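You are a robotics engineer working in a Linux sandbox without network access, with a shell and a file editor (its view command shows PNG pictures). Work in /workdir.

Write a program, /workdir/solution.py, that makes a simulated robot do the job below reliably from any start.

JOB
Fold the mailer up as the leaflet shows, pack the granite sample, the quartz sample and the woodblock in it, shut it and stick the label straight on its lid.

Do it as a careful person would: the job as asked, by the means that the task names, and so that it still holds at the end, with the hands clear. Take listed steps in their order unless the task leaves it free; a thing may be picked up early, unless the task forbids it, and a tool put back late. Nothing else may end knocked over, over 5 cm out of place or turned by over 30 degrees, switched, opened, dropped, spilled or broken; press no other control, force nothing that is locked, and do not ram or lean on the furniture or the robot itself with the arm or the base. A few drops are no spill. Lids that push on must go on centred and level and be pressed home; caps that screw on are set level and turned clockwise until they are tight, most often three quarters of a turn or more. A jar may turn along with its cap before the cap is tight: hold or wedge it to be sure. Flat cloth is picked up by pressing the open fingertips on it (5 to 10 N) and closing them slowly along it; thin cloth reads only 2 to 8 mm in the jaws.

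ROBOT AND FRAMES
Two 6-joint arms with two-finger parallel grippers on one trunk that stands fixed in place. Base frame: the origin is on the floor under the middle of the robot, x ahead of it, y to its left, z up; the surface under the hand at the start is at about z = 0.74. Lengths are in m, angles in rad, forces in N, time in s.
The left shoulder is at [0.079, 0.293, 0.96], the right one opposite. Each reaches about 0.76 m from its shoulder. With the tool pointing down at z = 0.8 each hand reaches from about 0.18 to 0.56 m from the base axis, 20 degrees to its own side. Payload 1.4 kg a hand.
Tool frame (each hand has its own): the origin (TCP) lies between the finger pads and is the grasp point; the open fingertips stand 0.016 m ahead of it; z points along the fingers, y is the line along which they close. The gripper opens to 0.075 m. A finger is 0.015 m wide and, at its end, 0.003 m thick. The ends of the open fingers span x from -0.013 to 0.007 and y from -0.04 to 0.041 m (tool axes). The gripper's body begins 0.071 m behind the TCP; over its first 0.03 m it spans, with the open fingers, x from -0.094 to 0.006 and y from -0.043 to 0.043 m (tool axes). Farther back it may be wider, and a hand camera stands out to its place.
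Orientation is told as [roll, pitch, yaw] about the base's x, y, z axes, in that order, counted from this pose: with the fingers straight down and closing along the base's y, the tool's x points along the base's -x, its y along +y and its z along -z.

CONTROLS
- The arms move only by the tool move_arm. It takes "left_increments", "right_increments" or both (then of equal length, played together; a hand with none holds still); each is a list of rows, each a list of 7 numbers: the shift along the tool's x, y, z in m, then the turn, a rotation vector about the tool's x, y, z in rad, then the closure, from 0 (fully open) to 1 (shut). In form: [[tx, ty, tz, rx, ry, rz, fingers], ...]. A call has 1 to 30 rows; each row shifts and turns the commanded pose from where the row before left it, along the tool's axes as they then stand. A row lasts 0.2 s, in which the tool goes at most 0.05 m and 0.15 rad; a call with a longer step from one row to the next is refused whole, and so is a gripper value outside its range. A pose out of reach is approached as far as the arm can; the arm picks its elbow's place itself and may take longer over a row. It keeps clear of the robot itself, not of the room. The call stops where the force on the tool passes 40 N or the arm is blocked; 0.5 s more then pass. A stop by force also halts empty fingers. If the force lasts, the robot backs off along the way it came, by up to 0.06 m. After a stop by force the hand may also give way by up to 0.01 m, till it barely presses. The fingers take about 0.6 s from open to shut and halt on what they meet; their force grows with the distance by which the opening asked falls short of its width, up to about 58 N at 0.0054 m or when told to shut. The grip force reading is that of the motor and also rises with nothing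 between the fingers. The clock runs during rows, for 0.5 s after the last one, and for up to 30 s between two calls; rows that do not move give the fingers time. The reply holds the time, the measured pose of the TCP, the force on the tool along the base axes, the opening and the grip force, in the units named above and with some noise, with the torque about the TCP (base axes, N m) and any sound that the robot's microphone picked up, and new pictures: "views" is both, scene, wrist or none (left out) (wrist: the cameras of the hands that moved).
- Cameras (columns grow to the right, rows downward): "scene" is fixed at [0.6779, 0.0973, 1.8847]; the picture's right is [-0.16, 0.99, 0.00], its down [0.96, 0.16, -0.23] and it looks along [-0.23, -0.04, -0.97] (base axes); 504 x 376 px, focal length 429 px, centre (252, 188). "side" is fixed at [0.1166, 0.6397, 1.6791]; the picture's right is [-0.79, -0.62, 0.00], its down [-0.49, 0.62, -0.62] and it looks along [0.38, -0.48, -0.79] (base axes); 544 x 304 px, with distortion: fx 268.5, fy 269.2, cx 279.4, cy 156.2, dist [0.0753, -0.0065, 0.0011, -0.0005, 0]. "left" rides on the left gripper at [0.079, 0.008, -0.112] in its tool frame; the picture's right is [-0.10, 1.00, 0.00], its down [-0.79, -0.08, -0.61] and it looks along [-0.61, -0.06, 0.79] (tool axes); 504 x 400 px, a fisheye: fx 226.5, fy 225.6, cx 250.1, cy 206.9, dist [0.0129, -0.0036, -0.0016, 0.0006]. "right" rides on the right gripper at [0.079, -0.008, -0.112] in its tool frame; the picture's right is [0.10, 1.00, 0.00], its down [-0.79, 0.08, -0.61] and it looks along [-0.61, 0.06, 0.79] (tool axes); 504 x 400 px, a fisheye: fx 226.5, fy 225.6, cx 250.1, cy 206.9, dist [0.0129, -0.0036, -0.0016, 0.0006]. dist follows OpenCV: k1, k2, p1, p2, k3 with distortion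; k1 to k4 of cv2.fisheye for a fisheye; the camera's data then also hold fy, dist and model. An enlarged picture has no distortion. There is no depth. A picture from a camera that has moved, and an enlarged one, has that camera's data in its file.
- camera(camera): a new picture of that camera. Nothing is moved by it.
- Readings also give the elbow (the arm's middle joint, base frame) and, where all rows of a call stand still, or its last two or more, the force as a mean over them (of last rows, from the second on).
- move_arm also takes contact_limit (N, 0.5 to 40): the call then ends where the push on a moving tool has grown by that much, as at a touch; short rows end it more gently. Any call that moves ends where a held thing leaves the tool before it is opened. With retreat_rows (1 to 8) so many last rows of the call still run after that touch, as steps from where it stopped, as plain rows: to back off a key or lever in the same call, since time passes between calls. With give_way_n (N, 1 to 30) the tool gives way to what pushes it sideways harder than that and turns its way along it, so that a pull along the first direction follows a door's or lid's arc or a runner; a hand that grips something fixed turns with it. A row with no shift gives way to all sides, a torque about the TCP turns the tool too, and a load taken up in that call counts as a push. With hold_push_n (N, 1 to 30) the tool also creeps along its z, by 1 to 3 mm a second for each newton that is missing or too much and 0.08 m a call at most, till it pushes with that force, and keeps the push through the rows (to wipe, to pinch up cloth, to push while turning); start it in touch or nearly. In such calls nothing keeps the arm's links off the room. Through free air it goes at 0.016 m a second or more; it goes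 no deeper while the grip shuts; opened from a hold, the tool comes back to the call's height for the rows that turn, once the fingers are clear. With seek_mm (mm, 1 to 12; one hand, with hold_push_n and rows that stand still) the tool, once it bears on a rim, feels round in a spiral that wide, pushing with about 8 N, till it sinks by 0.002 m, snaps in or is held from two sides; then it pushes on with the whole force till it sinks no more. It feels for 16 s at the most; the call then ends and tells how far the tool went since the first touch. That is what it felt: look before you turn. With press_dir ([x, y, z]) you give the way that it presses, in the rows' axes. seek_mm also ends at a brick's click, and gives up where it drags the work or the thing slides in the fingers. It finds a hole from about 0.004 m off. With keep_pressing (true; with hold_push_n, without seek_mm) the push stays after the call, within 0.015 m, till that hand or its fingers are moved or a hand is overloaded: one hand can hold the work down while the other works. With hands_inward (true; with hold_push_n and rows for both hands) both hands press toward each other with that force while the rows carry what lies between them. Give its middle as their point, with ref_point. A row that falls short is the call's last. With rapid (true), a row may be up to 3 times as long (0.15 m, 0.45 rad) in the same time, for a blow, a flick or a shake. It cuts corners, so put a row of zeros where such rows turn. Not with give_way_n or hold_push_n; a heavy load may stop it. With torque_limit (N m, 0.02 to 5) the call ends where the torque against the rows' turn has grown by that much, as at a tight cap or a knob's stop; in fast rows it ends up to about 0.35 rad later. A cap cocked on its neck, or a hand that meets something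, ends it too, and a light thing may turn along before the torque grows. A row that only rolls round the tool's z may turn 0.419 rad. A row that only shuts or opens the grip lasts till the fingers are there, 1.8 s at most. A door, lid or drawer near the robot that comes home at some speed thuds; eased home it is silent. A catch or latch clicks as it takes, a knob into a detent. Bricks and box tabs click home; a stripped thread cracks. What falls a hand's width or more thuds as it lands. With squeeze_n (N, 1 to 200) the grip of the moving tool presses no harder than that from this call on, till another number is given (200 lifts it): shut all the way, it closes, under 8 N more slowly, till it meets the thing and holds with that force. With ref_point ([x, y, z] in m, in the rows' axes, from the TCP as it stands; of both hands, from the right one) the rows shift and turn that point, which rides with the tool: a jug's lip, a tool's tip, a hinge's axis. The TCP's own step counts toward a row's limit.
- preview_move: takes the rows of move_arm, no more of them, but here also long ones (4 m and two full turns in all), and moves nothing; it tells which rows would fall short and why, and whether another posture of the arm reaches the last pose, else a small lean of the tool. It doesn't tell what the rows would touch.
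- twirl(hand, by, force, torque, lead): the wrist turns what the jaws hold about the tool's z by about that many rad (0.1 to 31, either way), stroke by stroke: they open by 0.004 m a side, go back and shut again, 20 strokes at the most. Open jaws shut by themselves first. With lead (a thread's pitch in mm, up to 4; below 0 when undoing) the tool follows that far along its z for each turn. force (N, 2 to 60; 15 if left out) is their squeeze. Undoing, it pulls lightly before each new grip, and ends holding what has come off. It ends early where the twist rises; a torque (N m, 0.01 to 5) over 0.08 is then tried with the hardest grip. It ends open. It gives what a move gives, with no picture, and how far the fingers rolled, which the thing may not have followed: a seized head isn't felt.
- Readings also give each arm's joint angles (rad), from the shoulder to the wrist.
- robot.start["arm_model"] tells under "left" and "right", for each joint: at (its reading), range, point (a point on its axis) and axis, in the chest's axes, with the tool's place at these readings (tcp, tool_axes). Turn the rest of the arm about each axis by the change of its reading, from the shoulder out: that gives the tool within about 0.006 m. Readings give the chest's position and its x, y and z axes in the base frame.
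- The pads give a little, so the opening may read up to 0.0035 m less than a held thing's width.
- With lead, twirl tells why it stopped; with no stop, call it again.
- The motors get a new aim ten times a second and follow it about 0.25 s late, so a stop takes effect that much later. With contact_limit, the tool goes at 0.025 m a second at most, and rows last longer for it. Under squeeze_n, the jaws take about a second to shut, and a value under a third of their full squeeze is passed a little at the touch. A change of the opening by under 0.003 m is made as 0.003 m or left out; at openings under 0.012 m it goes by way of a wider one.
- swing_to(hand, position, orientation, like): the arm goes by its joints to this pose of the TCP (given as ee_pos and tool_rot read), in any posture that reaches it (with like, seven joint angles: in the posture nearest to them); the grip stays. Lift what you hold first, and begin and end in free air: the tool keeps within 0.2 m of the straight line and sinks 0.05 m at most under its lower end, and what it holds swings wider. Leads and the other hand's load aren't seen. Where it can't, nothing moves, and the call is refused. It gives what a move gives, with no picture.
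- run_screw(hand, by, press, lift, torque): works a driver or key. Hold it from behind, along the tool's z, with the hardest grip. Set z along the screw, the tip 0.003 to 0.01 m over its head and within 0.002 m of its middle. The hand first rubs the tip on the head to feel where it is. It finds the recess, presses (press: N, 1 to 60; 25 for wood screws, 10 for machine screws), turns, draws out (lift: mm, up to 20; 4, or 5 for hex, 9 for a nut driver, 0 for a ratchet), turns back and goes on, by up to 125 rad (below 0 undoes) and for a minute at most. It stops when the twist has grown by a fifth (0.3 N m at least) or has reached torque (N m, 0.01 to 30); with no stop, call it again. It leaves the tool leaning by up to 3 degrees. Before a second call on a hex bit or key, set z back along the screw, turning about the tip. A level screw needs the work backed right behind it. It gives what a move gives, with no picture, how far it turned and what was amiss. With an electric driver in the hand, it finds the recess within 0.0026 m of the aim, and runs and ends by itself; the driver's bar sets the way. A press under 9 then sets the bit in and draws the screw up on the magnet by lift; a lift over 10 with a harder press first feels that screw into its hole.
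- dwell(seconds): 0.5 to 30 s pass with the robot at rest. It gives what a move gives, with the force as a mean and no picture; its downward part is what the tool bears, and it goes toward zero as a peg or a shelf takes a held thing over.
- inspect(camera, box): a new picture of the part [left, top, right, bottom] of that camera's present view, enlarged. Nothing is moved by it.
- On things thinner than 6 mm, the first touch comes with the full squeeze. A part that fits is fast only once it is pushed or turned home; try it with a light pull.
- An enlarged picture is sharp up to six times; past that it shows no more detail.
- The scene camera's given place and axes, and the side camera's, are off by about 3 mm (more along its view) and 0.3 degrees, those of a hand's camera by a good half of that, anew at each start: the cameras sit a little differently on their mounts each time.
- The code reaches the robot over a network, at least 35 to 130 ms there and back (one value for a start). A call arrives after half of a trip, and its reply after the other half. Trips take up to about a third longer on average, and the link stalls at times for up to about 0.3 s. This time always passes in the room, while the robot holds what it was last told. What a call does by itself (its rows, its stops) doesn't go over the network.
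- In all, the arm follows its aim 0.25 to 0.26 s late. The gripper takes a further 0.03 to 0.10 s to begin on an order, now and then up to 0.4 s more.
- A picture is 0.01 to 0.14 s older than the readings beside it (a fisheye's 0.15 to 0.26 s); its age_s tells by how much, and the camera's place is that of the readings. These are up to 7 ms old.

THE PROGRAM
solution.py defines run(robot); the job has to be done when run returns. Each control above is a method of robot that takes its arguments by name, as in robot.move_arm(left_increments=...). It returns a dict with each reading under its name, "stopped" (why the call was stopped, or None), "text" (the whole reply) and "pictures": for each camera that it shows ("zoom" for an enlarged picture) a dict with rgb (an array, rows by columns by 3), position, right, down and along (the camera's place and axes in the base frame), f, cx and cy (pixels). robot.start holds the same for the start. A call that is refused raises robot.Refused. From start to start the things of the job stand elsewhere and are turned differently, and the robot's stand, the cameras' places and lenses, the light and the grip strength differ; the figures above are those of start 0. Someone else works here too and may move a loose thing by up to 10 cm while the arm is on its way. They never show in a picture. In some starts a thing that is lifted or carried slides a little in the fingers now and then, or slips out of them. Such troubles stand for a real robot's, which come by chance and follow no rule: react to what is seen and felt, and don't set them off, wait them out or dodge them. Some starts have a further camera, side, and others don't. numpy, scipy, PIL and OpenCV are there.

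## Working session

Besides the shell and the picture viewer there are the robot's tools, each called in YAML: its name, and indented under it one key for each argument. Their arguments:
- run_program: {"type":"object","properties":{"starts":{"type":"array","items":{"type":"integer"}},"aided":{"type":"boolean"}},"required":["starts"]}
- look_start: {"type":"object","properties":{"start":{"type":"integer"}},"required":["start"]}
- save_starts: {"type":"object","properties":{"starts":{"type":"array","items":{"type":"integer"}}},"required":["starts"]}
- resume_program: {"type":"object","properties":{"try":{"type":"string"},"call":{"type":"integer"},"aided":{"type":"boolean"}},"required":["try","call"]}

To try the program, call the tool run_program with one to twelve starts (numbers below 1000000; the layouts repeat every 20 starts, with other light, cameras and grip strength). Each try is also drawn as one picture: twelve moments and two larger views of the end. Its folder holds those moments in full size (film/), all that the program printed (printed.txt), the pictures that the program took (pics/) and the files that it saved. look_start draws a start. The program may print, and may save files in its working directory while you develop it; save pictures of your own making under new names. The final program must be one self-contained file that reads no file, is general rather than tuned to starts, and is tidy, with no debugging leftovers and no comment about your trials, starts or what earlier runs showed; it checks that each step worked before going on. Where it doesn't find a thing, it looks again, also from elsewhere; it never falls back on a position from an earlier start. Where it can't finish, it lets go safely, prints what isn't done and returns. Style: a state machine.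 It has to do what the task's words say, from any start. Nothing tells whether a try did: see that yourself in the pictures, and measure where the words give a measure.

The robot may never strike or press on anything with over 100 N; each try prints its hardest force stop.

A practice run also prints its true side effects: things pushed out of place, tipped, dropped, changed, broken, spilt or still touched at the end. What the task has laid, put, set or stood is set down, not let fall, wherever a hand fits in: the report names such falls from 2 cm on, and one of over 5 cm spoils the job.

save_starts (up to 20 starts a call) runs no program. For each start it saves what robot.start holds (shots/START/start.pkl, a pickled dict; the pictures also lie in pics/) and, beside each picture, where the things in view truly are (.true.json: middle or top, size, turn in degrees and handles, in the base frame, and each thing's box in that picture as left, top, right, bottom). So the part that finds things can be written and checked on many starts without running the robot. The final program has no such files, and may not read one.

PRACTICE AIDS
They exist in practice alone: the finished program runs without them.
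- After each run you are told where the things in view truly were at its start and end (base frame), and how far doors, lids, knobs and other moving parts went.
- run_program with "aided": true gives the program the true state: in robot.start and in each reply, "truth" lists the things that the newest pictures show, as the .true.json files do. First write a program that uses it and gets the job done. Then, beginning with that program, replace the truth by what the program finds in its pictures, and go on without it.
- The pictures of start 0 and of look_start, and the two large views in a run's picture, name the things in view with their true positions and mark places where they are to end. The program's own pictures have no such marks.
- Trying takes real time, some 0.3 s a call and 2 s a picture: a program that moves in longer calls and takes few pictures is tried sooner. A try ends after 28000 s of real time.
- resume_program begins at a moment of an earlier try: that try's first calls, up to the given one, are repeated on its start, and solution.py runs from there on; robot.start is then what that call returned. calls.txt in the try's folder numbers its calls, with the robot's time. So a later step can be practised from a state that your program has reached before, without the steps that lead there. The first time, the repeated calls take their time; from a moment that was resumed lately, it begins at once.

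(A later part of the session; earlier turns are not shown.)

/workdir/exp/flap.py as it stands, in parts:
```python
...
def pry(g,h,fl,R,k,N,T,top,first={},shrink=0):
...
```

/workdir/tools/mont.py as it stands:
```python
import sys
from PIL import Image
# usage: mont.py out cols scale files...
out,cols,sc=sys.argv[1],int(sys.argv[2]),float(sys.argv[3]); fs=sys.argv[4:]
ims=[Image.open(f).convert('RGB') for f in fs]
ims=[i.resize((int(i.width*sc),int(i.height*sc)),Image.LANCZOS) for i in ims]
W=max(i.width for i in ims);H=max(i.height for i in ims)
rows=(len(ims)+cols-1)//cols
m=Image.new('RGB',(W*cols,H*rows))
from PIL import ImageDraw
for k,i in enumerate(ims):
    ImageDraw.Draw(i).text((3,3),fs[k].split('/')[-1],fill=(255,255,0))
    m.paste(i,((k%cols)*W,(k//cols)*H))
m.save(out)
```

run_program:
  starts: [12,5,1,2,8,18]
  aided: true

```text
start 12: the program ran to its end; ended at 91 s after 59 calls; force stops 3, the hardest at 40 N; side effects: none; picture: runs/014_start12/film.png
truly, at the start (base frame, m): mailer middle [0.426, 0.05, 0.741], turned -74.0 degrees; granite sample middle [0.358, 0.374, 0.749], turned 96.0 degrees; mailer inside top [0.43, 0.052, 0.743], turned -74.0 degrees; quartz sample middle [0.451, 0.307, 0.749], turned 0.0 degrees; woodblock middle [0.331, -0.282, 0.749], turned -76.0 degrees; label middle [0.525, -0.244, 0.815], turned -72.0 degrees; mailer left front ear middle [0.305, 0.147, 0.741], turned to -0.0 degrees (shut 90.0, open 0.0); mailer left outer wall middle [0.389, 0.18, 0.741], turned to -0.0 degrees (shut 90.0, open 0.0); mailer left wall top middle [0.379, 0.214, 0.741], turned to 0.0 degrees (shut 90.0, open 0.0); mailer left inner wall middle [0.37, 0.247, 0.741], turned to 0.0 degrees (shut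 90.0, open 0.0); mailer front wall middle [0.339, 0.026, 0.741], turned to 0.0 degrees (shut 90.0, open 0.0); mailer right front ear middle [0.375, -0.095, 0.741], turned to -0.0 degrees (shut 90.0, open 0.0); mailer left back ear middle [0.477, 0.196, 0.741], turned to 0.0 degrees (shut 90.0, open 0.0); mailer back wall middle [0.513, 0.075, 0.741], turned to -0.0 degrees (shut 90.0, open 0.0); mailer right outer wall middle [0.463, -0.079, 0.741], turned to -0.0 degrees (shut 90.0, open 0.0); mailer right wall top middle [0.473, -0.113, 0.741], turned to 0.0 degrees (shut 90.0, open 0.0)
truly, at the end (base frame, m): mailer middle [0.408, 0.031, 0.742], turned -74.0 degrees; granite sample middle [0.358, 0.374, 0.749], turned 96.0 degrees; mailer inside top [0.412, 0.032, 0.743], turned -74.0 degrees; quartz sample middle [0.451, 0.307, 0.749], turned 0.0 degrees; woodblock middle [0.331, -0.282, 0.749], turned -76.0 degrees; label middle [0.526, -0.247, 0.815], turned -71.0 degrees; mailer right inner wall middle [0.463, -0.166, 0.742], turned to 0.5 degrees (shut 90.0, open 0.0); mailer right wall top middle [0.454, -0.133, 0.742], turned to -0.4 degrees (shut 90.0, open 0.0); label feeder middle [0.566, -0.233, 0.777], turned -71.0 degrees; mailer right outer wall middle [0.445, -0.099, 0.742], turned to 0.0 degrees (shut 90.0, open 0.0); mailer right front ear middle [0.356, -0.115, 0.742], turned to 0.1 degrees (shut 90.0, open 0.0); mailer right back ear middle [0.528, -0.067, 0.742], turned to 0.1 degrees (shut 90.0, open 0.0); mailer right lid wing middle [0.613, -0.032, 0.742], turned to 0.1 degrees (shut 90.0, open 0.0); mailer front wall middle [0.321, 0.006, 0.742], turned to 0.1 degrees (shut 90.0, open 0.0); mailer back wall middle [0.496, 0.055, 0.742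], turned to -0.0 degrees (shut 90.0, open 0.0); mailer left inner wall middle [0.354, 0.227, 0.742], turned to -0.0 degrees (shut 90.0, open 0.0)
truly, parts that move: mailer left front ear turns from 90 (shut) to 0 (open) degrees: -0 at the start, -0 to 0.3 on the way, 0.3 at the end; mailer left outer wall turns from 90 (shut) to 0 (open) degrees: -0 at the start, -0 to 0.1 on the way, 0 at the end; mailer left wall top turns from 90 (shut) to 0 (open) degrees: 0 at the start, -0.1 to 0 on the way, -0 at the end; mailer left inner wall turns from 90 (shut) to 0 (open) degrees: 0 at the start, 0 to 0 on the way, -0 at the end; mailer front wall turns from 90 (shut) to 0 (open) degrees: 0 at the start, 0 to 0.3 on the way, 0.1 at the end; mailer right front ear turns from 90 (shut) to 0 (open) degrees: -0 at the start, -0 to 0.1 on the way, 0.1 at the end; mailer left back ear turns from 90 (shut) to 0 (open) degrees: 0 at the start, 0 to 0 on the way, 0 at the end; mailer back wall turns from 90 (shut) to 0 (open) degrees: -0 at the start, -0.1 to -0 on the way, -0 at the end

start 5: the program ran to its end; ended at 68 s after 41 calls; force stops 1, the hardest at 46 N; side effects: none; picture: runs/014_start5/film.png
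truly, at the start (base frame, m): mailer middle [0.36, 0.131, 0.741], turned -118.0 degrees; granite sample middle [0.37, 0.403, 0.749], turned 160.0 degrees; mailer inside top [0.364, 0.129, 0.743], turned -118.0 degrees; quartz sample middle [0.504, 0.367, 0.749], turned -61.0 degrees; woodblock middle [0.355, -0.211, 0.749], turned 49.0 degrees; label middle [0.621, -0.227, 0.815], turned -105.0 degrees; mailer right wall top middle [0.281, -0.019, 0.741], turned to 0.0 degrees (shut 90.0, open 0.0); mailer right inner wall middle [0.265, -0.05, 0.741], turned to 0.0 degrees (shut 90.0, open 0.0); mailer right outer wall middle [0.297, 0.011, 0.741], turned to 0.0 degrees (shut 90.0, open 0.0); mailer right front ear middle [0.223, 0.061, 0.741], turned to -0.0 degrees (shut 90.0, open 0.0); mailer right back ear middle [0.381, -0.022, 0.741], turned to 0.0 degrees (shut 90.0, open 0.0); mailer left front ear middle [0.34, 0.284, 0.741], turned to -0.0 degrees (shut 90.0, open 0.0); mailer front wall middle [0.28, 0.173, 0.741], turned to -0.0 degrees (shut 90.0, open 0.0); mailer left outer wall middle [0.423, 0.251, 0.741], turned to 0.0 degrees (shut 90.0, open 0.0); mailer left wall top middle [0.439, 0.281, 0.741], turned to 0.0 degrees (shut 90.0, open 0.0); mailer right lid wing middle [0.466, -0.055, 0.741], turned to 0.0 degrees (shut 90.0, open 0.0)
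truly, at the end (base frame, m): mailer middle [0.366, 0.135, 0.742], turned -116.0 degrees; granite sample middle [0.37, 0.403, 0.749], turned 160.0 degrees; mailer inside top [0.369, 0.133, 0.743], turned -116.0 degrees; quartz sample middle [0.507, 0.372, 0.749], turned -62.0 degrees; woodblock middle [0.355, -0.211, 0.749], turned 49.0 degrees; label middle [0.621, -0.227, 0.815], turned -105.0 degrees; mailer left back ear middle [0.501, 0.21, 0.744], turned to 5.3 degrees (shut 90.0, open 0.0); mailer left wall top middle [0.439, 0.288, 0.742], turned to 0.0 degrees (shut 90.0, open 0.0); mailer left outer wall middle [0.424, 0.256, 0.742], turned to 0.1 degrees (shut 90.0, open 0.0); mailer left inner wall middle [0.454, 0.319, 0.742], turned to -0.0 degrees (shut 90.0, open 0.0); mailer left lid wing middle [0.578, 0.161, 0.742], turned to 0.2 degrees (shut 90.0, open 0.0); mailer back wall middle [0.448, 0.095, 0.742], turned to -0.0 degrees (shut 90.0, open 0.0); mailer left front ear middle [0.34, 0.287, 0.742], turned to 0.1 degrees (shut 90.0, open 0.0); mailer lid middle [0.528, 0.057, 0.741], turned to 0.0 degrees (shut 90.0, open 0.0); mailer front wall middle [0.284, 0.174, 0.742], turned to 0.1 degrees (shut 90.0, open 0.0); mailer tuck flap middle [0.605, 0.02, 0.742], turned to 0.0 degrees (shut 90.0, open 0.0)
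truly, parts that move: mailer right wall top turns from 90 (shut) to 0 (open) degrees: 0 at the start, 0 to 0 on the way, -0 at the end; mailer right inner wall turns from 90 (shut) to 0 (open) degrees: 0 at the start, 0 to 0 on the way, 0 at the end; mailer right outer wall turns from 90 (shut) to 0 (open) degrees: 0 at the start, 0 to 0.1 on the way, 0 at the end; mailer right front ear turns from 90 (shut) to 0 (open) degrees: -0 at the start, -0 to -0 on the way, 0 at the end; mailer right back ear turns from 90 (shut) to 0 (open) degrees: 0 at the start, 0 to 0 on the way, 0 at the end; mailer left front ear turns from 90 (shut) to 0 (open) degrees: -0 at the start, -0 to 0.1 on the way, 0.1 at the end; mailer front wall turns from 90 (shut) to 0 (open) degrees: -0 at the start, -0 to 0.2 on the way, 0.1 at the end; mailer left outer wall turns from 90 (shut) to 0 (open) degrees: 0 at the start, 0 to 0.2 on the way, 0.1 at the end

start 1: the program ran to its end; ended at 67 s after 40 calls; force stops 0; side effects: none; picture: runs/014_start1/film.png
truly, at the start (base frame, m): mailer middle [0.349, 0.118, 0.741], turned -74.0 degrees; granite sample middle [0.378, 0.472, 0.749], turned 8.0 degrees; mailer inside top [0.353, 0.119, 0.743], turned -74.0 degrees; quartz sample middle [0.514, 0.456, 0.749], turned 43.0 degrees; woodblock middle [0.255, -0.219, 0.749], turned 59.0 degrees; label middle [0.393, -0.308, 0.815], turned -99.0 degrees; mailer right front ear middle [0.298, -0.028, 0.741], turned to -0.0 degrees (shut 90.0, open 0.0); mailer front wall middle [0.262, 0.093, 0.741], turned to 0.0 degrees (shut 90.0, open 0.0); mailer right outer wall middle [0.386, -0.012, 0.741], turned to -0.0 degrees (shut 90.0, open 0.0); mailer right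 wall top middle [0.395, -0.046, 0.741], turned to 0.0 degrees (shut 90.0, open 0.0); mailer right inner wall middle [0.405, -0.079, 0.741], turned to 0.0 degrees (shut 90.0, open 0.0); mailer left wall top middle [0.302, 0.281, 0.741], turned to 0.0 degrees (shut 90.0, open 0.0); mailer left inner wall middle [0.293, 0.314, 0.741], turned to 0.0 degrees (shut 90.0, open 0.0); mailer left outer wall middle [0.312, 0.248, 0.741], turned to -0.0 degrees (shut 90.0, open 0.0); mailer left back ear middle [0.4, 0.264, 0.741], turned to 0.0 degrees (shut 90.0, open 0.0); mailer left front ear middle [0.229, 0.215, 0.741], turned to -0.0 degrees (shut 90.0, open 0.0)
truly, at the end (base frame, m): mailer middle [0.342, 0.156, 0.742], turned -74.0 degrees; granite sample middle [0.378, 0.472, 0.749], turned 8.0 degrees; mailer inside top [0.346, 0.157, 0.743], turned -74.0 degrees; quartz sample middle [0.514, 0.456, 0.749], turned 43.0 degrees; woodblock middle [0.255, -0.219, 0.749], turned 59.0 degrees; label middle [0.393, -0.308, 0.815], turned -99.0 degrees; mailer left back ear middle [0.392, 0.302, 0.742], turned to 0.7 degrees (shut 90.0, open 0.0); mailer left outer wall middle [0.304, 0.286, 0.742], turned to 0.1 degrees (shut 90.0, open 0.0); mailer left wall top middle [0.294, 0.319, 0.742], turned to -1.1 degrees (shut 90.0, open 0.0); mailer left inner wall middle [0.285, 0.351, 0.749], turned to 14.8 degrees (shut 90.0, open 0.0); mailer left lid wing middle [0.482, 0.317, 0.742], turned to 0.1 degrees (shut 90.0, open 0.0); mailer back wall middle [0.429, 0.182, 0.742], turned to -0.0 degrees (shut 90.0, open 0.0); mailer left front ear middle [0.221, 0.252, 0.742], turned to 0.0 degrees (shut 90.0, open 0.0); mailer lid middle [0.514, 0.207, 0.742], turned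 to 0.0 degrees (shut 90.0, open 0.0); mailer right front ear middle [0.292, 0.01, 0.742], turned to 0.1 degrees (shut 90.0, open 0.0); mailer right outer wall middle [0.38, 0.026, 0.742], turned to -0.0 degrees (shut 90.0, open 0.0)
truly, parts that move: mailer right front ear turns from 90 (shut) to 0 (open) degrees: -0 at the start, -0 to 0.1 on the way, 0.1 at the end; mailer front wall turns from 90 (shut) to 0 (open) degrees: 0 at the start, 0 to 0 on the way, 0 at the end; mailer right outer wall turns from 90 (shut) to 0 (open) degrees: -0 at the start, -0 to 0.2 on the way, -0 at the end; mailer right wall top turns from 90 (shut) to 0 (open) degrees: 0 at the start, 0 to 0 on the way, 0 at the end; mailer right inner wall turns from 90 (shut) to 0 (open) degrees: 0 at the start, 0 to 0 on the way, 0 at the end; mailer left wall top turns from 90 (shut) to 0 (open) degrees: 0 at the start, -1.3 to 0 on the way, -1.1 at the end; mailer left inner wall turns from 90 (shut) to 0 (open) degrees: 0 at the start, 0 to 43.6 on the way, 14.8 at the end; mailer left outer wall turns from 90 (shut) to 0 (open) degrees: -0 at the start, -0.2 to 0.2 on the way, 0.1 at the end

start 2: the program ran to its end; ended at 50 s after 36 calls; force stops 0; side effects: sample box is still touched; picture: runs/014_start2/film.png
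truly, at the start (base frame, m): mailer middle [0.415, 0.061, 0.741], turned -70.0 degrees; granite sample middle [0.54, 0.474, 0.749], turned 45.0 degrees; mailer inside top [0.418, 0.063, 0.743], turned -70.0 degrees; quartz sample middle [0.612, 0.324, 0.749], turned 15.0 degrees; woodblock middle [0.342, -0.261, 0.749], turned -23.0 degrees; label middle [0.596, -0.253, 0.815], turned -88.0 degrees; mailer right front ear middle [0.373, -0.088, 0.741], turned to -0.0 degrees (shut 90.0, open 0.0); mailer front wall middle [0.33, 0.031, 0.741], turned to 0.0 degrees (shut 90.0, open 0.0); mailer right outer wall middle [0.46, -0.066, 0.741], turned to -0.0 degrees (shut 90.0, open 0.0); mailer right wall top middle [0.472, -0.099, 0.741], turned to 0.0 degrees (shut 90.0, open 0.0); mailer right inner wall middle [0.484, -0.131, 0.741], turned to 0.0 degrees (shut 90.0, open 0.0); mailer right back ear middle [0.541, -0.027, 0.741], turned to 0.0 degrees (shut 90.0, open 0.0); mailer left front ear middle [0.288, 0.15, 0.741], turned to -0.0 degrees (shut 90.0, open 0.0); mailer back wall middle [0.5, 0.092, 0.741], turned to -0.0 degrees (shut 90.0, open 0.0); mailer left inner wall middle [0.345, 0.253, 0.741], turned to 0.0 degrees (shut 90.0, open 0.0); mailer left outer wall middle [0.369, 0.188, 0.741], turned to -0.0 degrees (shut 90.0, open 0.0)
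truly, at the end (base frame, m): mailer middle [0.415, 0.061, 0.741], turned -70.0 degrees; granite sample middle [0.54, 0.474, 0.749], turned 45.0 degrees; mailer inside top [0.418, 0.062, 0.743], turned -70.0 degrees; quartz sample middle [0.612, 0.324, 0.749], turned 15.0 degrees; woodblock middle [0.342, -0.261, 0.749], turned -23.0 degrees; label middle [0.596, -0.253, 0.815], turned -88.0 degrees; mailer right outer wall middle [0.46, -0.066, 0.742], turned to 0.0 degrees (shut 90.0, open 0.0); mailer left inner wall middle [0.348, 0.245, 0.774], turned to 0.7 degrees (shut 90.0, open 0.0); mailer left wall top middle [0.358, 0.22, 0.753], turned to 28.8 degrees (shut 90.0, open 0.0); mailer right back ear middle [0.541, -0.027, 0.741], turned to 0.0 degrees (shut 90.0, open 0.0); mailer back wall middle [0.5, 0.092, 0.742], turned to -0.0 degrees (shut 90.0, open 0.0); mailer right wall top middle [0.472, -0.099, 0.742], turned to -0.0 degrees (shut 90.0, open 0.0); mailer right front ear middle [0.373, -0.088, 0.742], turned to 0.0 degrees (shut 90.0, open 0.0); mailer front wall middle [0.33, 0.031, 0.742], turned to 0.0 degrees (shut 90.0, open 0.0); mailer left outer wall middle [0.369, 0.188, 0.746], turned to 8.4 degrees (shut 90.0, open 0.0); mailer right inner wall middle [0.484, -0.131, 0.742], turned to -0.0 degrees (shut 90.0, open 0.0)
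truly, parts that move: mailer right front ear turns from 90 (shut) to 0 (open) degrees: -0 at the start, -0 to -0 on the way, 0 at the end; mailer front wall turns from 90 (shut) to 0 (open) degrees: 0 at the start, 0 to 0 on the way, 0 at the end; mailer right outer wall turns from 90 (shut) to 0 (open) degrees: -0 at the start, -0 to -0 on the way, 0 at the end; mailer right wall top turns from 90 (shut) to 0 (open) degrees: 0 at the start, 0 to 0 on the way, -0 at the end; mailer right inner wall turns from 90 (shut) to 0 (open) degrees: 0 at the start, 0 to 0 on the way, -0 at the end; mailer right back ear turns from 90 (shut) to 0 (open) degrees: 0 at the start, 0 to 0 on the way, 0 at the end; mailer left front ear turns from 90 (shut) to 0 (open) degrees: -0 at the start, -0 to -0 on the way, -0 at the end; mailer back wall turns from 90 (shut) to 0 (open) degrees: -0 at the start, -0 to -0 on the way, -0 at the end

start 8: the program ran to its end; ended at 16 s after 10 calls; force stops 0; side effects: sample box back is still touched; picture: runs/014_start8/film.png
truly, at the start (base frame, m): mailer middle [0.34, 0.088, 0.741], turned -82.0 degrees; granite sample middle [0.36, 0.367, 0.749], turned 77.0 degrees; mailer inside top [0.344, 0.089, 0.743], turned -82.0 degrees; quartz sample middle [0.473, 0.328, 0.749], turned -34.0 degrees; woodblock middle [0.359, -0.371, 0.749], turned 57.0 degrees; label middle [0.478, -0.317, 0.815], turned -82.0 degrees; mailer left front ear middle [0.234, 0.201, 0.741], turned to -0.0 degrees (shut 90.0, open 0.0); mailer left outer wall middle [0.321, 0.222, 0.741], turned to -0.0 degrees (shut 90.0, open 0.0); mailer front wall middle [0.25, 0.076, 0.741], turned to -0.0 degrees (shut 90.0, open 0.0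); mailer left wall top middle [0.316, 0.256, 0.741], turned to 0.0 degrees (shut 90.0, open 0.0); mailer right front ear middle [0.269, -0.049, 0.741], turned to -0.0 degrees (shut 90.0, open 0.0); mailer left inner wall middle [0.311, 0.29, 0.741], turned to 0.0 degrees (shut 90.0, open 0.0); mailer left back ear middle [0.41, 0.226, 0.741], turned to 0.0 degrees (shut 90.0, open 0.0); mailer back wall middle [0.43, 0.101, 0.741], turned to -0.0 degrees (shut 90.0, open 0.0); mailer right wall top middle [0.363, -0.08, 0.741], turned to 0.0 degrees (shut 90.0, open 0.0); mailer right outer wall middle [0.359, -0.046, 0.741], turned to -0.0 degrees (shut 90.0, open 0.0)
truly, at the end (base frame, m): mailer middle [0.338, 0.086, 0.742], turned -80.0 degrees; granite sample middle [0.36, 0.367, 0.749], turned 77.0 degrees; mailer inside top [0.342, 0.087, 0.743], turned -80.0 degrees; quartz sample middle [0.473, 0.328, 0.749], turned -34.0 degrees; woodblock middle [0.359, -0.371, 0.749], turned 57.0 degrees; label middle [0.478, -0.317, 0.815], turned -82.0 degrees; mailer right outer wall middle [0.36, -0.047, 0.742], turned to 0.1 degrees (shut 90.0, open 0.0); mailer left back ear middle [0.405, 0.225, 0.742], turned to 0.0 degrees (shut 90.0, open 0.0); mailer right back ear middle [0.447, -0.024, 0.741], turned to 0.1 degrees (shut 90.0, open 0.0); mailer left outer wall middle [0.316, 0.219, 0.747], turned to 10.5 degrees (shut 90.0, open 0.0); mailer back wall middle [0.427, 0.101, 0.741], turned to 0.1 degrees (shut 90.0, open 0.0); mailer right wall top middle [0.366, -0.082, 0.742], turned to -0.0 degrees (shut 90.0, open 0.0); mailer left wall top middle [0.31, 0.252, 0.754], turned to -1.0 degrees (shut 90.0, open 0.0); mailer left inner wall middle [0.305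, 0.286, 0.759], turned to -0.0 degrees (shut 90.0, open 0.0); mailer right front ear middle [0.271, -0.053, 0.742], turned to -0.0 degrees (shut 90.0, open 0.0); mailer left lid wing middle [0.497, 0.229, 0.742], turned to -0.0 degrees (shut 90.0, open 0.0)
truly, parts that move: mailer left front ear turns from 90 (shut) to 0 (open) degrees: -0 at the start, -0 to -0 on the way, -0 at the end; mailer left outer wall turns from 90 (shut) to 0 (open) degrees: -0 at the start, -0 to 35.5 on the way, 10.5 at the end; mailer front wall turns from 90 (shut) to 0 (open) degrees: -0 at the start, -0 to -0 on the way, -0 at the end; mailer left wall top turns from 90 (shut) to 0 (open) degrees: 0 at the start, -1.3 to 0 on the way, -1 at the end; mailer right front ear turns from 90 (shut) to 0 (open) degrees: -0 at the start, -0 to -0 on the way, -0 at the end; mailer left inner wall turns from 90 (shut) to 0 (open) degrees: 0 at the start, 0 to 0 on the way, -0 at the end; mailer left back ear turns from 90 (shut) to 0 (open) degrees: 0 at the start, 0 to 0 on the way, 0 at the end; mailer back wall turns from 90 (shut) to 0 (open) degrees: -0 at the start, -0 to 0.1 on the way, 0.1 at the end

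start 18: the program ran to its end; ended at 20 s after 14 calls; force stops 0; side effects: sample box is still touched; picture: runs/014_start18/film.png
truly, at the start (base frame, m): mailer middle [0.455, 0.194, 0.741], turned -84.0 degrees; granite sample middle [0.389, 0.473, 0.749], turned 37.0 degrees; mailer inside top [0.459, 0.194, 0.743], turned -84.0 degrees; quartz sample middle [0.538, 0.426, 0.749], turned 91.0 degrees; woodblock middle [0.364, -0.202, 0.749], turned 129.0 degrees; label middle [0.689, -0.212, 0.815], turned -67.0 degrees; mailer right front ear middle [0.378, 0.06, 0.741], turned to -0.0 degrees (shut 90.0, open 0.0); mailer left front ear middle [0.354, 0.311, 0.741], turned to -0.0 degrees (shut 90.0, open 0.0); mailer front wall middle [0.365, 0.185, 0.741], turned to 0.0 degrees (shut 90.0, open 0.0); mailer left outer wall middle [0.442, 0.328, 0.741], turned to -0.0 degrees (shut 90.0, open 0.0); mailer right inner wall middle [0.474, -0.009, 0.741], turned to 0.0 degrees (shut 90.0, open 0.0); mailer right wall top middle [0.471, 0.025, 0.741], turned to 0.0 degrees (shut 90.0, open 0.0); mailer left wall top middle [0.439, 0.363, 0.741], turned to 0.0 degrees (shut 90.0, open 0.0); mailer right outer wall middle [0.468, 0.06, 0.741], turned to -0.0 degrees (shut 90.0, open 0.0); mailer left inner wall middle [0.435, 0.397, 0.741], turned to 0.0 degrees (shut 90.0, open 0.0); mailer left back ear middle [0.532, 0.328, 0.741], turned to 0.0 degrees (shut 90.0, open 0.0)
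truly, at the end (base frame, m): mailer middle [0.44, 0.179, 0.741], turned -83.0 degrees; granite sample middle [0.389, 0.473, 0.749], turned 37.0 degrees; mailer inside top [0.444, 0.18, 0.743], turned -83.0 degrees; quartz sample middle [0.538, 0.426, 0.749], turned 91.0 degrees; woodblock middle [0.364, -0.202, 0.749], turned 129.0 degrees; label middle [0.689, -0.212, 0.815], turned -67.0 degrees; mailer back wall middle [0.53, 0.19, 0.741], turned to 0.0 degrees (shut 90.0, open 0.0); mailer front wall middle [0.35, 0.168, 0.742], turned to 0.0 degrees (shut 90.0, open 0.0); mailer right outer wall middle [0.456, 0.045, 0.741], turned to 0.0 degrees (shut 90.0, open 0.0); mailer left outer wall middle [0.423, 0.313, 0.741], turned to 0.0 degrees (shut 90.0, open 0.0); mailer right back ear middle [0.544, 0.065, 0.742], turned to 0.0 degrees (shut 90.0, open 0.0); mailer right front ear middle [0.367, 0.043, 0.742], turned to -0.0 degrees (shut 90.0, open 0.0); mailer left back ear middle [0.513, 0.315, 0.741], turned to 0.0 degrees (shut 90.0, open 0.0); mailer left front ear middle [0.336, 0.294, 0.742], turned to 0.0 degrees (shut 90.0, open 0.0); mailer right wall top middle [0.46, 0.011, 0.742], turned to -0.0 degrees (shut 90.0, open 0.0); mailer lid middle [0.618, 0.201, 0.742], turned to -0.0 degrees (shut 90.0, open 0.0)
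truly, parts that move: mailer right front ear turns from 90 (shut) to 0 (open) degrees: -0 at the start, -0 to -0 on the way, -0 at the end; mailer left front ear turns from 90 (shut) to 0 (open) degrees: -0 at the start, -0 to -0 on the way, 0 at the end; mailer front wall turns from 90 (shut) to 0 (open) degrees: 0 at the start, 0 to 0 on the way, 0 at the end; mailer left outer wall turns from 90 (shut) to 0 (open) degrees: -0 at the start, -0 to -0 on the way, 0 at the end; mailer right inner wall turns from 90 (shut) to 0 (open) degrees: 0 at the start, 0 to 0 on the way, 0 at the end; mailer right wall top turns from 90 (shut) to 0 (open) degrees: 0 at the start, 0 to 0 on the way, -0 at the end; mailer left wall top turns from 90 (shut) to 0 (open) degrees: 0 at the start, 0 to 0 on the way, 0 at the end; mailer right outer wall turns from 90 (shut) to 0 (open) degrees: -0 at the start, -0 to -0 on the way, 0 at the end
```

```bash
cd /workdir; for s in 2 8 18; do echo == $s; cut -c1-170 runs/014_start$s/log.txt; done
```

```text
== 2
edge -0.2 r 1.4 z 0.3 N 2.9 Fz -1.9
12 r 0.8 z 26.1 N 3.9 Fz 0.7
      [0. 0. 1.] 0.0 0 {'liw': 4.6, 'lwt': 5.1, 'low': 6.1}
22 r 0.1 z 48.6 N 4.3 Fz -0.7
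      [0. 0. 1.] 0.0 0 {'liw': 9.7, 'lwt': 10.5, 'low': 10.9}
32 r -1.3 z 67.6 N 4.3 Fz -1.4
      [0. 0. 1.] 0.0 0 {'liw': 14.2, 'lwt': 16.0, 'low': 15.3}
42 r -24.4 z 75.6 N 0.5 Fz 0.2
      [0. 0. 1.] 0.0 0 {'low': 1.0, 'liw': -1.6}
     free [0. 0. 1.] 0.0 0 {'liw': -1.6, 'low': 1.0}
edge -0.5 r 0.4 z 0.3 N 5.9 Fz -3.4
12 r 0.0 z 25.3 N 5.7 Fz -0.1
      [0. 0. 1.] 0.0 0 {'liw': 5.5, 'lwt': 7.7, 'low': 4.0}
22 r -2.1 z 48.2 N 5.9 Fz -1.6
      [0. 0. 1.] 0.0 0 {'liw': 12.6, 'lwt': 15.1, 'low': 7.4}
32 r -7.9 z 65.4 N 3.8 Fz -1.9
      [0. 0. 1.] 0.0 0 {'liw': 14.7, 'lwt': 33.2, 'low': 7.0}
42 r -21.8 z 76.0 N 2.3 Fz -1.2
      [0. 0. 1.] 0.0 0 {'liw': 13.8, 'lwt': 62.1, 'low': 4.3}
     free [0. 0. 1.] 0.0 0 {'liw': -0.3, 'lwt': 28.3, 'low': 0.6}
edge -0.5 r -29.5 z 2.8 N 1.4 Fz -0.2
12 r -34.4 z 27.3 N 0.6 Fz 0.9
      [0. 0. 1.] 0.0 0 {'liw': 4.6, 'lwt': 43.0, 'low': 10.5}
22 r -33.6 z 45.3 N 0.8 Fz 0.9
      [0. 0. 1.] 0.0 0 {'liw': 6.0, 'lwt': 48.1, 'low': 13.6}
32 r -33.5 z 62.9 N 1.2 Fz -0.0
      [0. 0. 1.] 0.0 0 {'liw': 7.5, 'lwt': 53.1, 'low': 19.2}
42 r -33.9 z 74.7 N 1.6 Fz 0.5
      [0. 0. 1.] 0.0 0 {'liw': 7.7, 'lwt': 53.9, 'low': 27.5}
     free [0. 0. 1.] 0.0 0 {'liw': 0.7, 'lwt': 28.8, 'low': 8.4}
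== 8
edge -2.1 r -0.2 z 0.1 N 5.7 Fz -2.8
12 r 0.9 z 11.8 N 5.1 Fz 0.6
      [ 1. -1.  2.] 1.0 0 {'low': 10.2}
24 r 1.9 z 22.9 N 5.6 Fz 0.8
      [ 2. -2.  2.] 1.0 0 {'low': 19.4}
40 r 4.2 z 40.1 N 6.3 Fz -1.5
      [ 2. -2.  2.] 2.0 0 {'low': 35.5, 'lwt': -1.3}
     free [ 2. -2.  2.] 2.0 0 {'low': 10.5, 'lwt': -1.0}
== 18
press #1 t=4.0 l aim [ 0. 20.  3.] is [-0.6 21.   3.9] F [-0.   0.3 -5.7] w 0.0749
      [0. 0. 1.] 0.0 0 {}
(5, (-0.03, 0, 0), 0, np.float64(-0.0)) #3 t=6.7 l aim [ -3. -10.   3.] is [ 0.1 13.9  4.2] F [-0.8 -3.5 -3.9] w 0.0749
      [-0. -3.  1.] 0.0 0 {}
(5, (0, -0.03, 0), 0, np.float64(-0.0)) #5 t=9.4 l aim [ 27. -13.   3.] is [17.8 -2.   3.3] F [ 1.9  0.1 -3.3] w 0.0749
      [ 12. -16.   1.] 1.0 0 {}
(5, (0, 0, 0), -20, np.float64(-20.0)) #7 t=12.1 l aim [ 27. -13.   3.] is [ 18.5 -14.1   3.5] F [ 1.   0.6 -5.5] w 0.0749
      [ 13. -16.   1.] 1.0 0 {}
(14, (0, 0, 0), 20, np.float64(-1.0)) #9 t=14.8 l aim [ 27. -13.   3.] is [17.3 -2.9  2. ] F [  0.1  -1.3 -14.4] w 0.0749
      [ 13. -16.   1.] 1.0 0 {}
(14, (0.03, 0, 0), 0, np.float64(-1.0)) #11 t=17.5 l aim [30. 17.  3.] is [16.8 -1.3  2.7] F [  1.1   2.3 -14.7] w 0.0749
      [ 13. -16.   1.] 1.0 0 {}
(22, (0, 0, 0), -20, np.float64(-17.0)) #13 t=20.2 l aim [30. 17.  3.] is [ 14.3 -11.    3.9] F [ -0.4   3.1 -23.1] w 0.0749
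      [ 13. -16.   1.] 1.0 0 {}
```

```bash
cd /workdir && for s in 1 5 12; do echo == $s; cut -c1-130 runs/014_start$s/log.txt | sed 's/aim \[[^]]*\]//' | grep -v '^ *\[.*{}$' | head -62; done
```

```text
== 1
press #3 t=5.6 l  is [-204.2    0.8    1.3] F [ -1.5  -0.  -19.6] w 0.0749
torque 0.01 0.38
shut #5 t=12.1 l  is [-203.7    1.1    1.3] F [  0.8   0.9 -18.6] w 0.063
roll 12 #6 t=13.9 l  is [-178.7    1.7    2.3] F [ -1.9   1.5 -19.1] w 0.0553
torque -0.75 grip 11.4
      [-4. -1.  2.] 0.0 0 {'liw': 5.1, 'lwt': -0.6}
roll 28 #8 t=15.8 l  is [-180.6    2.8    4. ] F [ -2.    1.6 -24.5] w 0.0549
torque -0.84 grip 10.8
      [-4.  0.  2.] 0.0 0 {'liw': 20.8}
roll 50 #10 t=17.7 l  is [-180.5    5.1    7.3] F [ -5.9   0.2 -27.4] w 0.0549
torque -0.79 grip 10.5
      [-4.  0.  2.] 0.0 0 {'liw': 43.6, 'lwt': -0.3}
      [-14.  -0.   2.] 0.0 0 {'liw': 14.3, 'lwt': -1.3}
PINCH left inner wall bias 0 tilt 0 -> 14.3
press #16 t=26.9 l  is [-128.4   82.7   -0.6] F [ -1.1   0.7 -11.4] w 0.0745
torque 0.02 0.35
shut #18 t=33.4 l  is [-128.7   82.6   -0.8] F [  0.6   0.5 -10.6] w 0.0592
roll 12 #19 t=35.2 l  is [-107.5   84.2   -0.2] F [ -2.6   1.5 -10.9] w 0.0455
torque -0.38 grip 0.8
      [-7.  1.  2.] 0.0 0 {'lwt': -1.2, 'liw': 14.6}
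      [-8.  1.  1.] 0.0 0 {'lwt': -1.2, 'liw': 14.6}
PINCH left back ear bias 0 tilt 8 -> 0.0
press #25 t=43.1 l  is [-128.6   85.1    1.7] F [ -1.2   0.1 -12.6] w 0.0749
torque -0.02 0.48
shut #27 t=46.4 l  is [-136.4   84.7   -0.8] F [  0.2   0.1 -10.5] w 0.0444
roll 12 #28 t=48.2 l  is [-117.8   84.2    0.2] F [ -0.1   0.6 -12.8] w 0.0441
torque -0.37 grip 0.1
      [-2.  1.  2.] 0.0 0 {'lwt': -1.2, 'liw': 14.6}
      [ 2. -1.  1.] 0.0 0 {'liw': 14.6, 'lwt': -1.2}
PINCH left back ear bias 4 tilt 8 -> 0.0
press #34 t=55.8 l  is [-126.6   84.2    0.3] F [  1.7   0.9 -12. ] w 0.0749
torque -0.01 -0.44
shut #36 t=62.3 l  is [-124.    84.8    0. ] F [  1.1   0.2 -10.8] w 0.0637
roll 12 #37 t=64.2 l  is [-102.7   87.6   -0.3] F [-3.3  1.2 -9.1] w 0.0451
torque -0.09 grip 0.9
      [-13.   3.   2.] 0.0 0 {'lbe': 0.7, 'lwt': -1.1, 'liw': 14.8}
      [-19.   3.   2.] 0.0 0 {'lbe': 0.7, 'lwt': -1.1, 'liw': 14.8}
PINCH left back ear bias -4 tilt 8 -> 0.7
== 5
press #4 t=11.0 l  is [-40.2 -93.8   0.6] F [ -0.2  -1.6 -22.8] w 0.0749
torque -0.02 0.41
shut #6 t=17.5 l  is [-40.5 -92.    1.2] F [ -0.5   1.4 -23.5] w 0.066
TEXT left hand out of reach, approached as far as the arm can: row 1 (row 1: the arm would meet the robot's body; short by 0.031 m
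roll 12 #7 t=18.9 l  is [-40.2 -65.1   1.9] F [  0.2  -0.7 -20.1] w 0.0582
torque -0.19 grip 7.5
PINCH front wall bias 0 tilt 8 -> 0.1
TEXT left hand out of reach, approached as far as the arm can: row 4 (row 4: the arm would meet the robot's body; short by 0.006 m
press #13 t=27.4 l  is [ -33.2 -138.6    8.6] F [ -2.1   4.7 -36.1] w 0.0735
torque -0.12 -1.17
shut #15 t=30.6 l  is [ -34.6 -125.5    4.5] F [ -1.9   3.2 -33.6] w 0.0452
TEXT left hand out of reach, approached as far as the arm can: row 2 (row 2: the arm would meet the robot's body; short by 0.016 m
roll 12 #16 t=31.6 l  is [ -35.2 -108.    -0.6] F [ -1.6   1.2 -32.2] w 0.0458
torque -0.72 grip 0.1
TEXT stops so far: 1, the hardest at 46 N
TEXT stopped in row 4 (left hand): the force on the tool passed its limit at 46 N (the readings are from after the stop); the comm
PINCH front wall bias 4 tilt 8 -> 0.0
TEXT stops so far: 1, the hardest at 46 N
TEXT stops so far: 1, the hardest at 46 N
press #22 t=38.4 l  is [-38.1 -93.    0.7] F [ -0.6   5.1 -31.2] w 0.0738
torque -0.02 -1.16
TEXT stops so far: 1, the hardest at 46 N
shut #24 t=42.5 l  is [-39.  -85.7  -0.4] F [ -0.5   1.5 -28.4] w 0.0471
TEXT stops so far: 1, the hardest at 46 N
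roll 12 #25 t=44.4 l  is [-39.  -61.6  -0.2] F [ -0.8   0.6 -26.8] w 0.0454
torque -0.62 grip 0.0
TEXT stops so far: 1, the hardest at 46 N
PINCH front wall bias -4 tilt 8 -> 0.1
TEXT stops so far: 1, the hardest at 46 N
TEXT stops so far: 1, the hardest at 46 N
press #31 t=54.7 l  is [-123.7   83.6    0.5] F [ -2.8   0.4 -21. ] w 0.0745
torque -0.0 0.72
TEXT stops so far: 1, the hardest at 46 N
shut #33 t=59.3 l  is [-131.9   84.3    0.2] F [  0.5   0.3 -20.6] w 0.0475
TEXT stops so far: 1, the hardest at 46 N
roll 12 #34 t=61.1 l  is [-110.1   83.6    1.8] F [ -0.3   0.2 -21.7] w 0.0471
torque -0.72 grip 12.8
      [-4.  0.  2.] 1.0 0 {'lbe': 5.5}
TEXT stops so far: 1, the hardest at 46 N
roll 28 #36 t=63.0 l  is [-108.4   83.9    4.5] F [ -2.7   1.7 -26. ] w 0.0469
torque -0.75 grip 12.5
      [-4.  0.  2.] 0.0 0 {'lbe': 22.2}
TEXT stops so far: 1, the hardest at 46 N
roll 40 #38 t=64.9 l  is [-106.9   84.2    2.9] F [ -5.1   2.6 -24.4] w 0.0436
torque -0.43 grip 0.1
TEXT stops so far: 1, the hardest at 46 N
      [-6.  5.  2.] 1.0 0 {'lbe': 5.3}
PINCH left back ear bias 0 tilt 15 -> 5.3
== 12
press #4 t=9.9 r  is [ 43.  -96.3   1.4] F [  1.1   3.6 -25.9] w 0.0747
torque -0.02 -0.84
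TEXT stops so far: 1, the hardest at 40 N
TEXT stopped in row 1 (right hand): the force on the tool passed its limit at 40 N (the readings are from after the stop); the com
shut #6 t=10.8 r  is [ 37.1 -88.6   8.6] F [  0.8   3.4 -27.1] w 0.0717
TEXT stops so far: 1, the hardest at 40 N
roll 12 #7 t=13.4 r  is [ 43.  -61.2   1.8] F [  1.6  -3.  -20.5] w 0.046
torque -0.59 grip 1.4
TEXT stops so far: 1, the hardest at 40 N
PINCH front wall bias 0 tilt 28 -> 0.0
TEXT stops so far: 1, the hardest at 40 N
TEXT stops so far: 1, the hardest at 40 N
press #13 t=20.7 r  is [  49.  -106.9   -2.4] F [  0.8  -1.9 -29.4] w 0.0747
torque 0.01 0.69
TEXT stops so far: 2, the hardest at 40 N
TEXT stopped in row 1 (right hand): the force on the tool passed its limit at 40 N (the readings are from after the stop); the com
shut #15 t=22.4 r  is [ 41.4 -98.6   8.9] F [  1.2   0.2 -29.8] w 0.0648
TEXT stops so far: 2, the hardest at 40 N
roll 12 #16 t=25.0 r  is [ 51.2 -87.8   1.6] F [  2.   -2.2 -23.1] w 0.0462
torque -0.63 grip 0.7
      [  2. -15.   2.] -1.0 0 {'lfe': 0.3}
TEXT stops so far: 2, the hardest at 40 N
      [  2. -15.   2.] -1.0 0 {'lfe': 0.3}
PINCH front wall bias 4 tilt 28 -> 0.0
TEXT stops so far: 2, the hardest at 40 N
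TEXT stops so far: 2, the hardest at 40 N
press #22 t=32.5 r  is [  52.2 -104.6    0.6] F [  0.8   4.5 -32.4] w 0.0742
torque -0.12 -1.12
TEXT stops so far: 2, the hardest at 40 N
shut #24 t=35.6 r  is [ 52.2 -92.1  -1.7] F [  0.5   3.  -30.4] w 0.0462
TEXT stops so far: 2, the hardest at 40 N
roll 12 #25 t=37.4 r  is [ 51.  -68.8  -2.5] F [  0.3  -0.  -27.2] w 0.0462
torque -0.68 grip 0.1
      [0. 0. 2.] 0.0 0 {'lfe': 0.3}
TEXT stops so far: 2, the hardest at 40 N
      [-0. -1.  2.] 0.0 0 {'lfe': 0.3}
PINCH front wall bias -4 tilt 28 -> 0.1
TEXT stops so far: 2, the hardest at 40 N
TEXT stops so far: 2, the hardest at 40 N
press #31 t=47.3 r  is [212.2 -17.8  -3. ] F [  0.9   0.9 -27.7] w 0.0745
torque -0.01 -0.36
TEXT stops so far: 2, the hardest at 40 N
shut #33 t=53.8 r  is [204.5 -18.6  -4.2] F [  0.5  -0.1 -27.3] w 0.057
TEXT stops so far: 2, the hardest at 40 N
roll 12 #34 t=55.6 r  is [176.9 -18.   -3.2] F [  3.2   0.9 -28.8] w 0.057
torque -1.05 grip 7.5
      [ 1. -0.  2.] 0.0 0 {'riw': 6.2, 'rwt': -1.0}
TEXT stops so far: 2, the hardest at 40 N
roll 28 #36 t=57.5 r  is [169.6 -18.3  -6.9] F [  7.    2.  -29.8] w 0.0447
torque -0.69 grip 0.1
      [ 2. -0.  2.] 0.0 0 {'riw': 1.4, 'rwt': -1.2}
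TEXT stops so far: 2, the hardest at 40 N
roll 45 #38 t=59.5 r  is [166.3  -0.8 -10. ] F [  6.9   1.6 -26.8] w 0.044
torque -0.44 grip 0.2
      [ 2. -0.  2.] 0.0 0 {'rwt': -1.2, 'riw': 1.3}
TEXT stops so far: 2, the hardest at 40 N
      [13. -3.  2.] 1.0 0 {'riw': 0.6, 'rwt': -0.5}
PINCH right inner wall bias 0 tilt 25 -> 0.6
TEXT stops so far: 2, the hardest at 40 N
TEXT stops so far: 3, the hardest at 40 N
TEXT stopped in row 9 (right hand): the force on the tool passed its limit at 40 N (the readings are from after the stop); the com
press #44 t=67.9 r  is [210.9 -12.7   9.2] F [ 0.   0.4 -1.2] w 0.075
```

```bash
cd /workdir
python3 tools/mont.py view/a.png 4 0.9 shots/{0,1,2,3,4,5,6,7,8,9,10,11}/pics/000_scene.png
```

```text
(no output)
```

View /workdir/view/a.png

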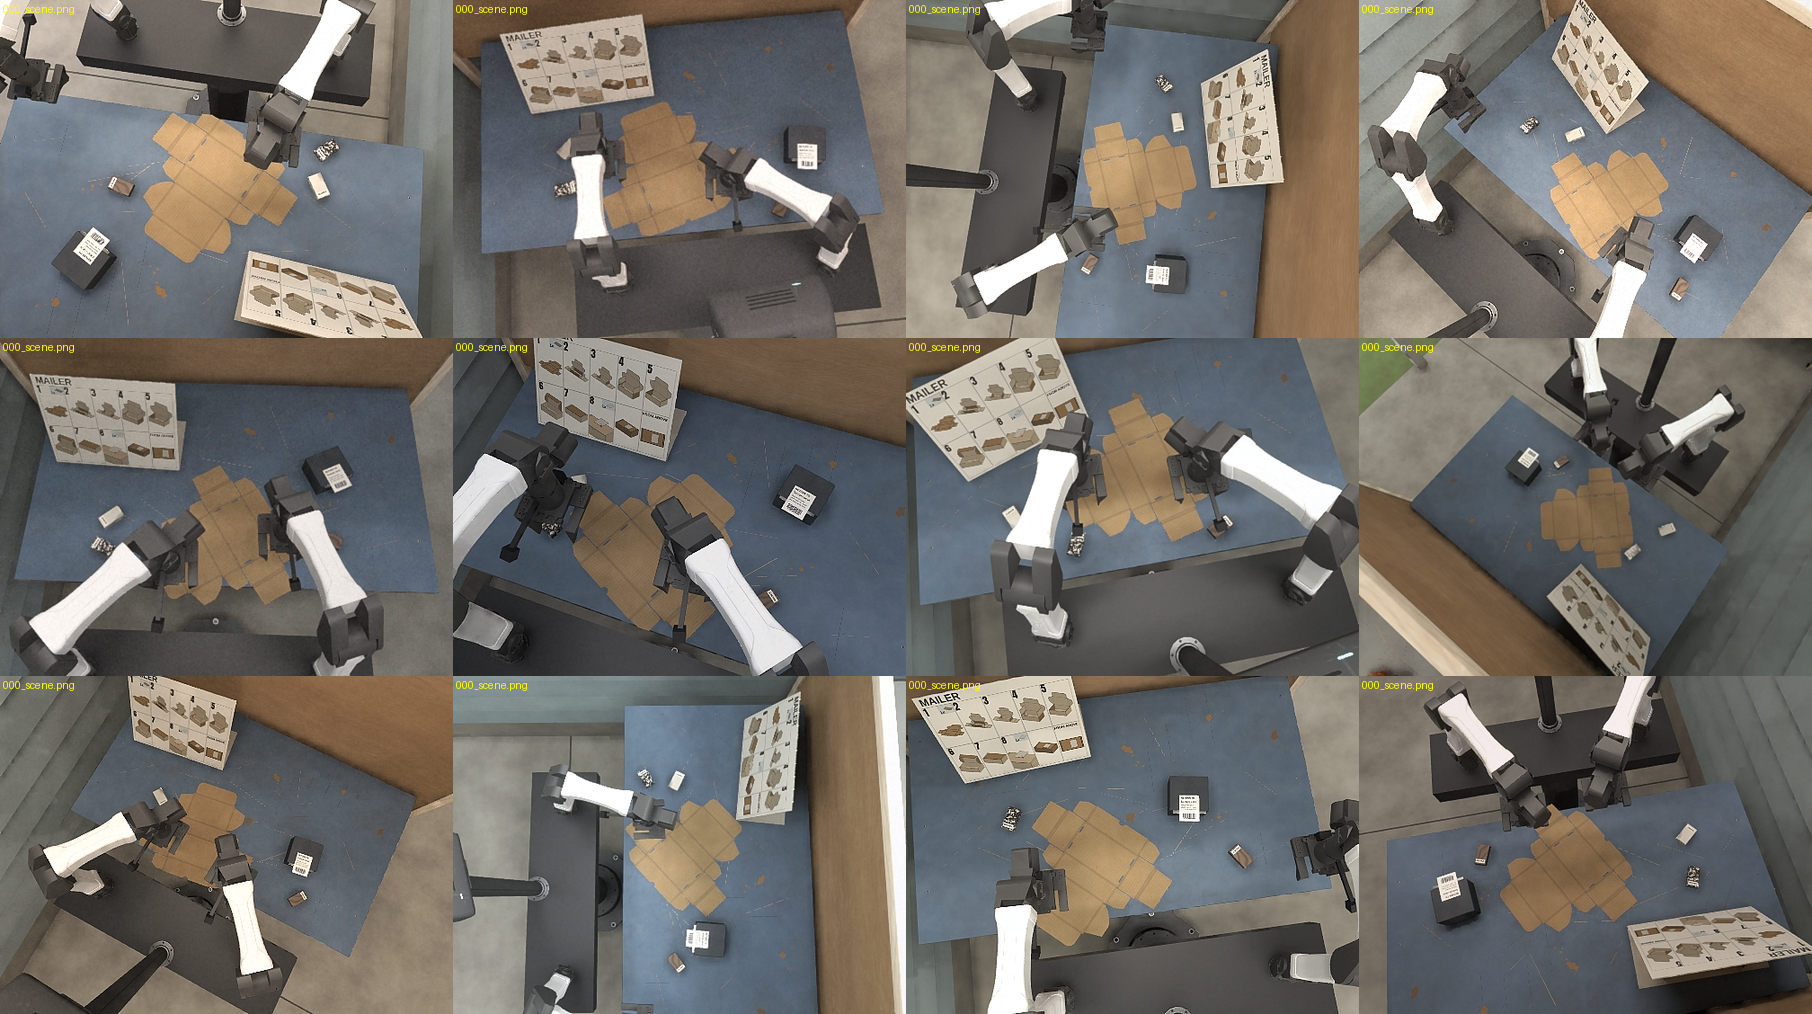

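```bash
cd /workdir && ls runs/014_start8/pics runs/014_start2/pics | head -50; cat runs/014_start8/pics/*left.json | head -c 700; python3 tools/mont.py view/a.png 3 1.2 $(ls runs/014_start8/pics/*left.png | sed -n '2p;4p') $(ls runs/014_start2/pics/*left.png | sed -n '2p;9p') $(ls runs/014_start12/pics/*right.png | sed -n '2p') $(ls runs/014_start18/pics/*left.png | sed -n '2p')
```

```text
runs/014_start2/pics:
000_left.json
000_left.png
000_right.json
000_right.png
000_scene.json
000_scene.png
000_side.json
000_side.png
005_left.json
005_left.png
008_left.json
008_left.png
010_left.json
010_left.png
012_left.json
012_left.png
015_left.json
015_left.png
020_left.json
020_left.png
022_left.json
022_left.png
025_left.json
025_left.png
027_left.json
027_left.png
029_left.json
029_left.png
034_left.json
034_left.png
037_left.json
037_left.png
039_left.json
039_left.png
041_left.json
041_left.png
044_left.json
044_left.png

runs/014_start8/pics:
000_left.json
000_left.png
000_right.json
000_right.png
000_scene.json
000_scene.png
000_side.json
000_side.png
005_left.json
{"position": [0.2146, 0.1699, 1.1009], "right": [0.098, 0.9951, 0.0073], "down": [0.7906, -0.0823, 0.6067], "along": [0.6044, -0.0536, -0.7948], "f": 226.5, "cx": 250.1, "cy": 206.9, "fy": 225.6, "dist": [0.0129, -0.0036, -0.0016, 0.0006], "model": "fisheye", "age_s": 0.156}{"position": [0.3036, 0.2082, 0.8735], "right": [-0.3298, 0.9419, -0.0631], "down": [0.6777, 0.2827, 0.6788], "along": [0.6572, 0.1812, -0.7316], "f": 226.5, "cx": 250.1, "cy": 206.9, "fy": 225.6, "dist": [0.0129, -0.0036, -0.0016, 0.0006], "model": "fisheye", "age_s": 0.181}{"position": [0.3037, 0.1986, 0.8825], "right": [-0.3316, 0.9434, 0.001], "down": [0.6904, 0.2419, 0.6818], "along": [0.643, 0.2268, -0.7316], "f": 2
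```

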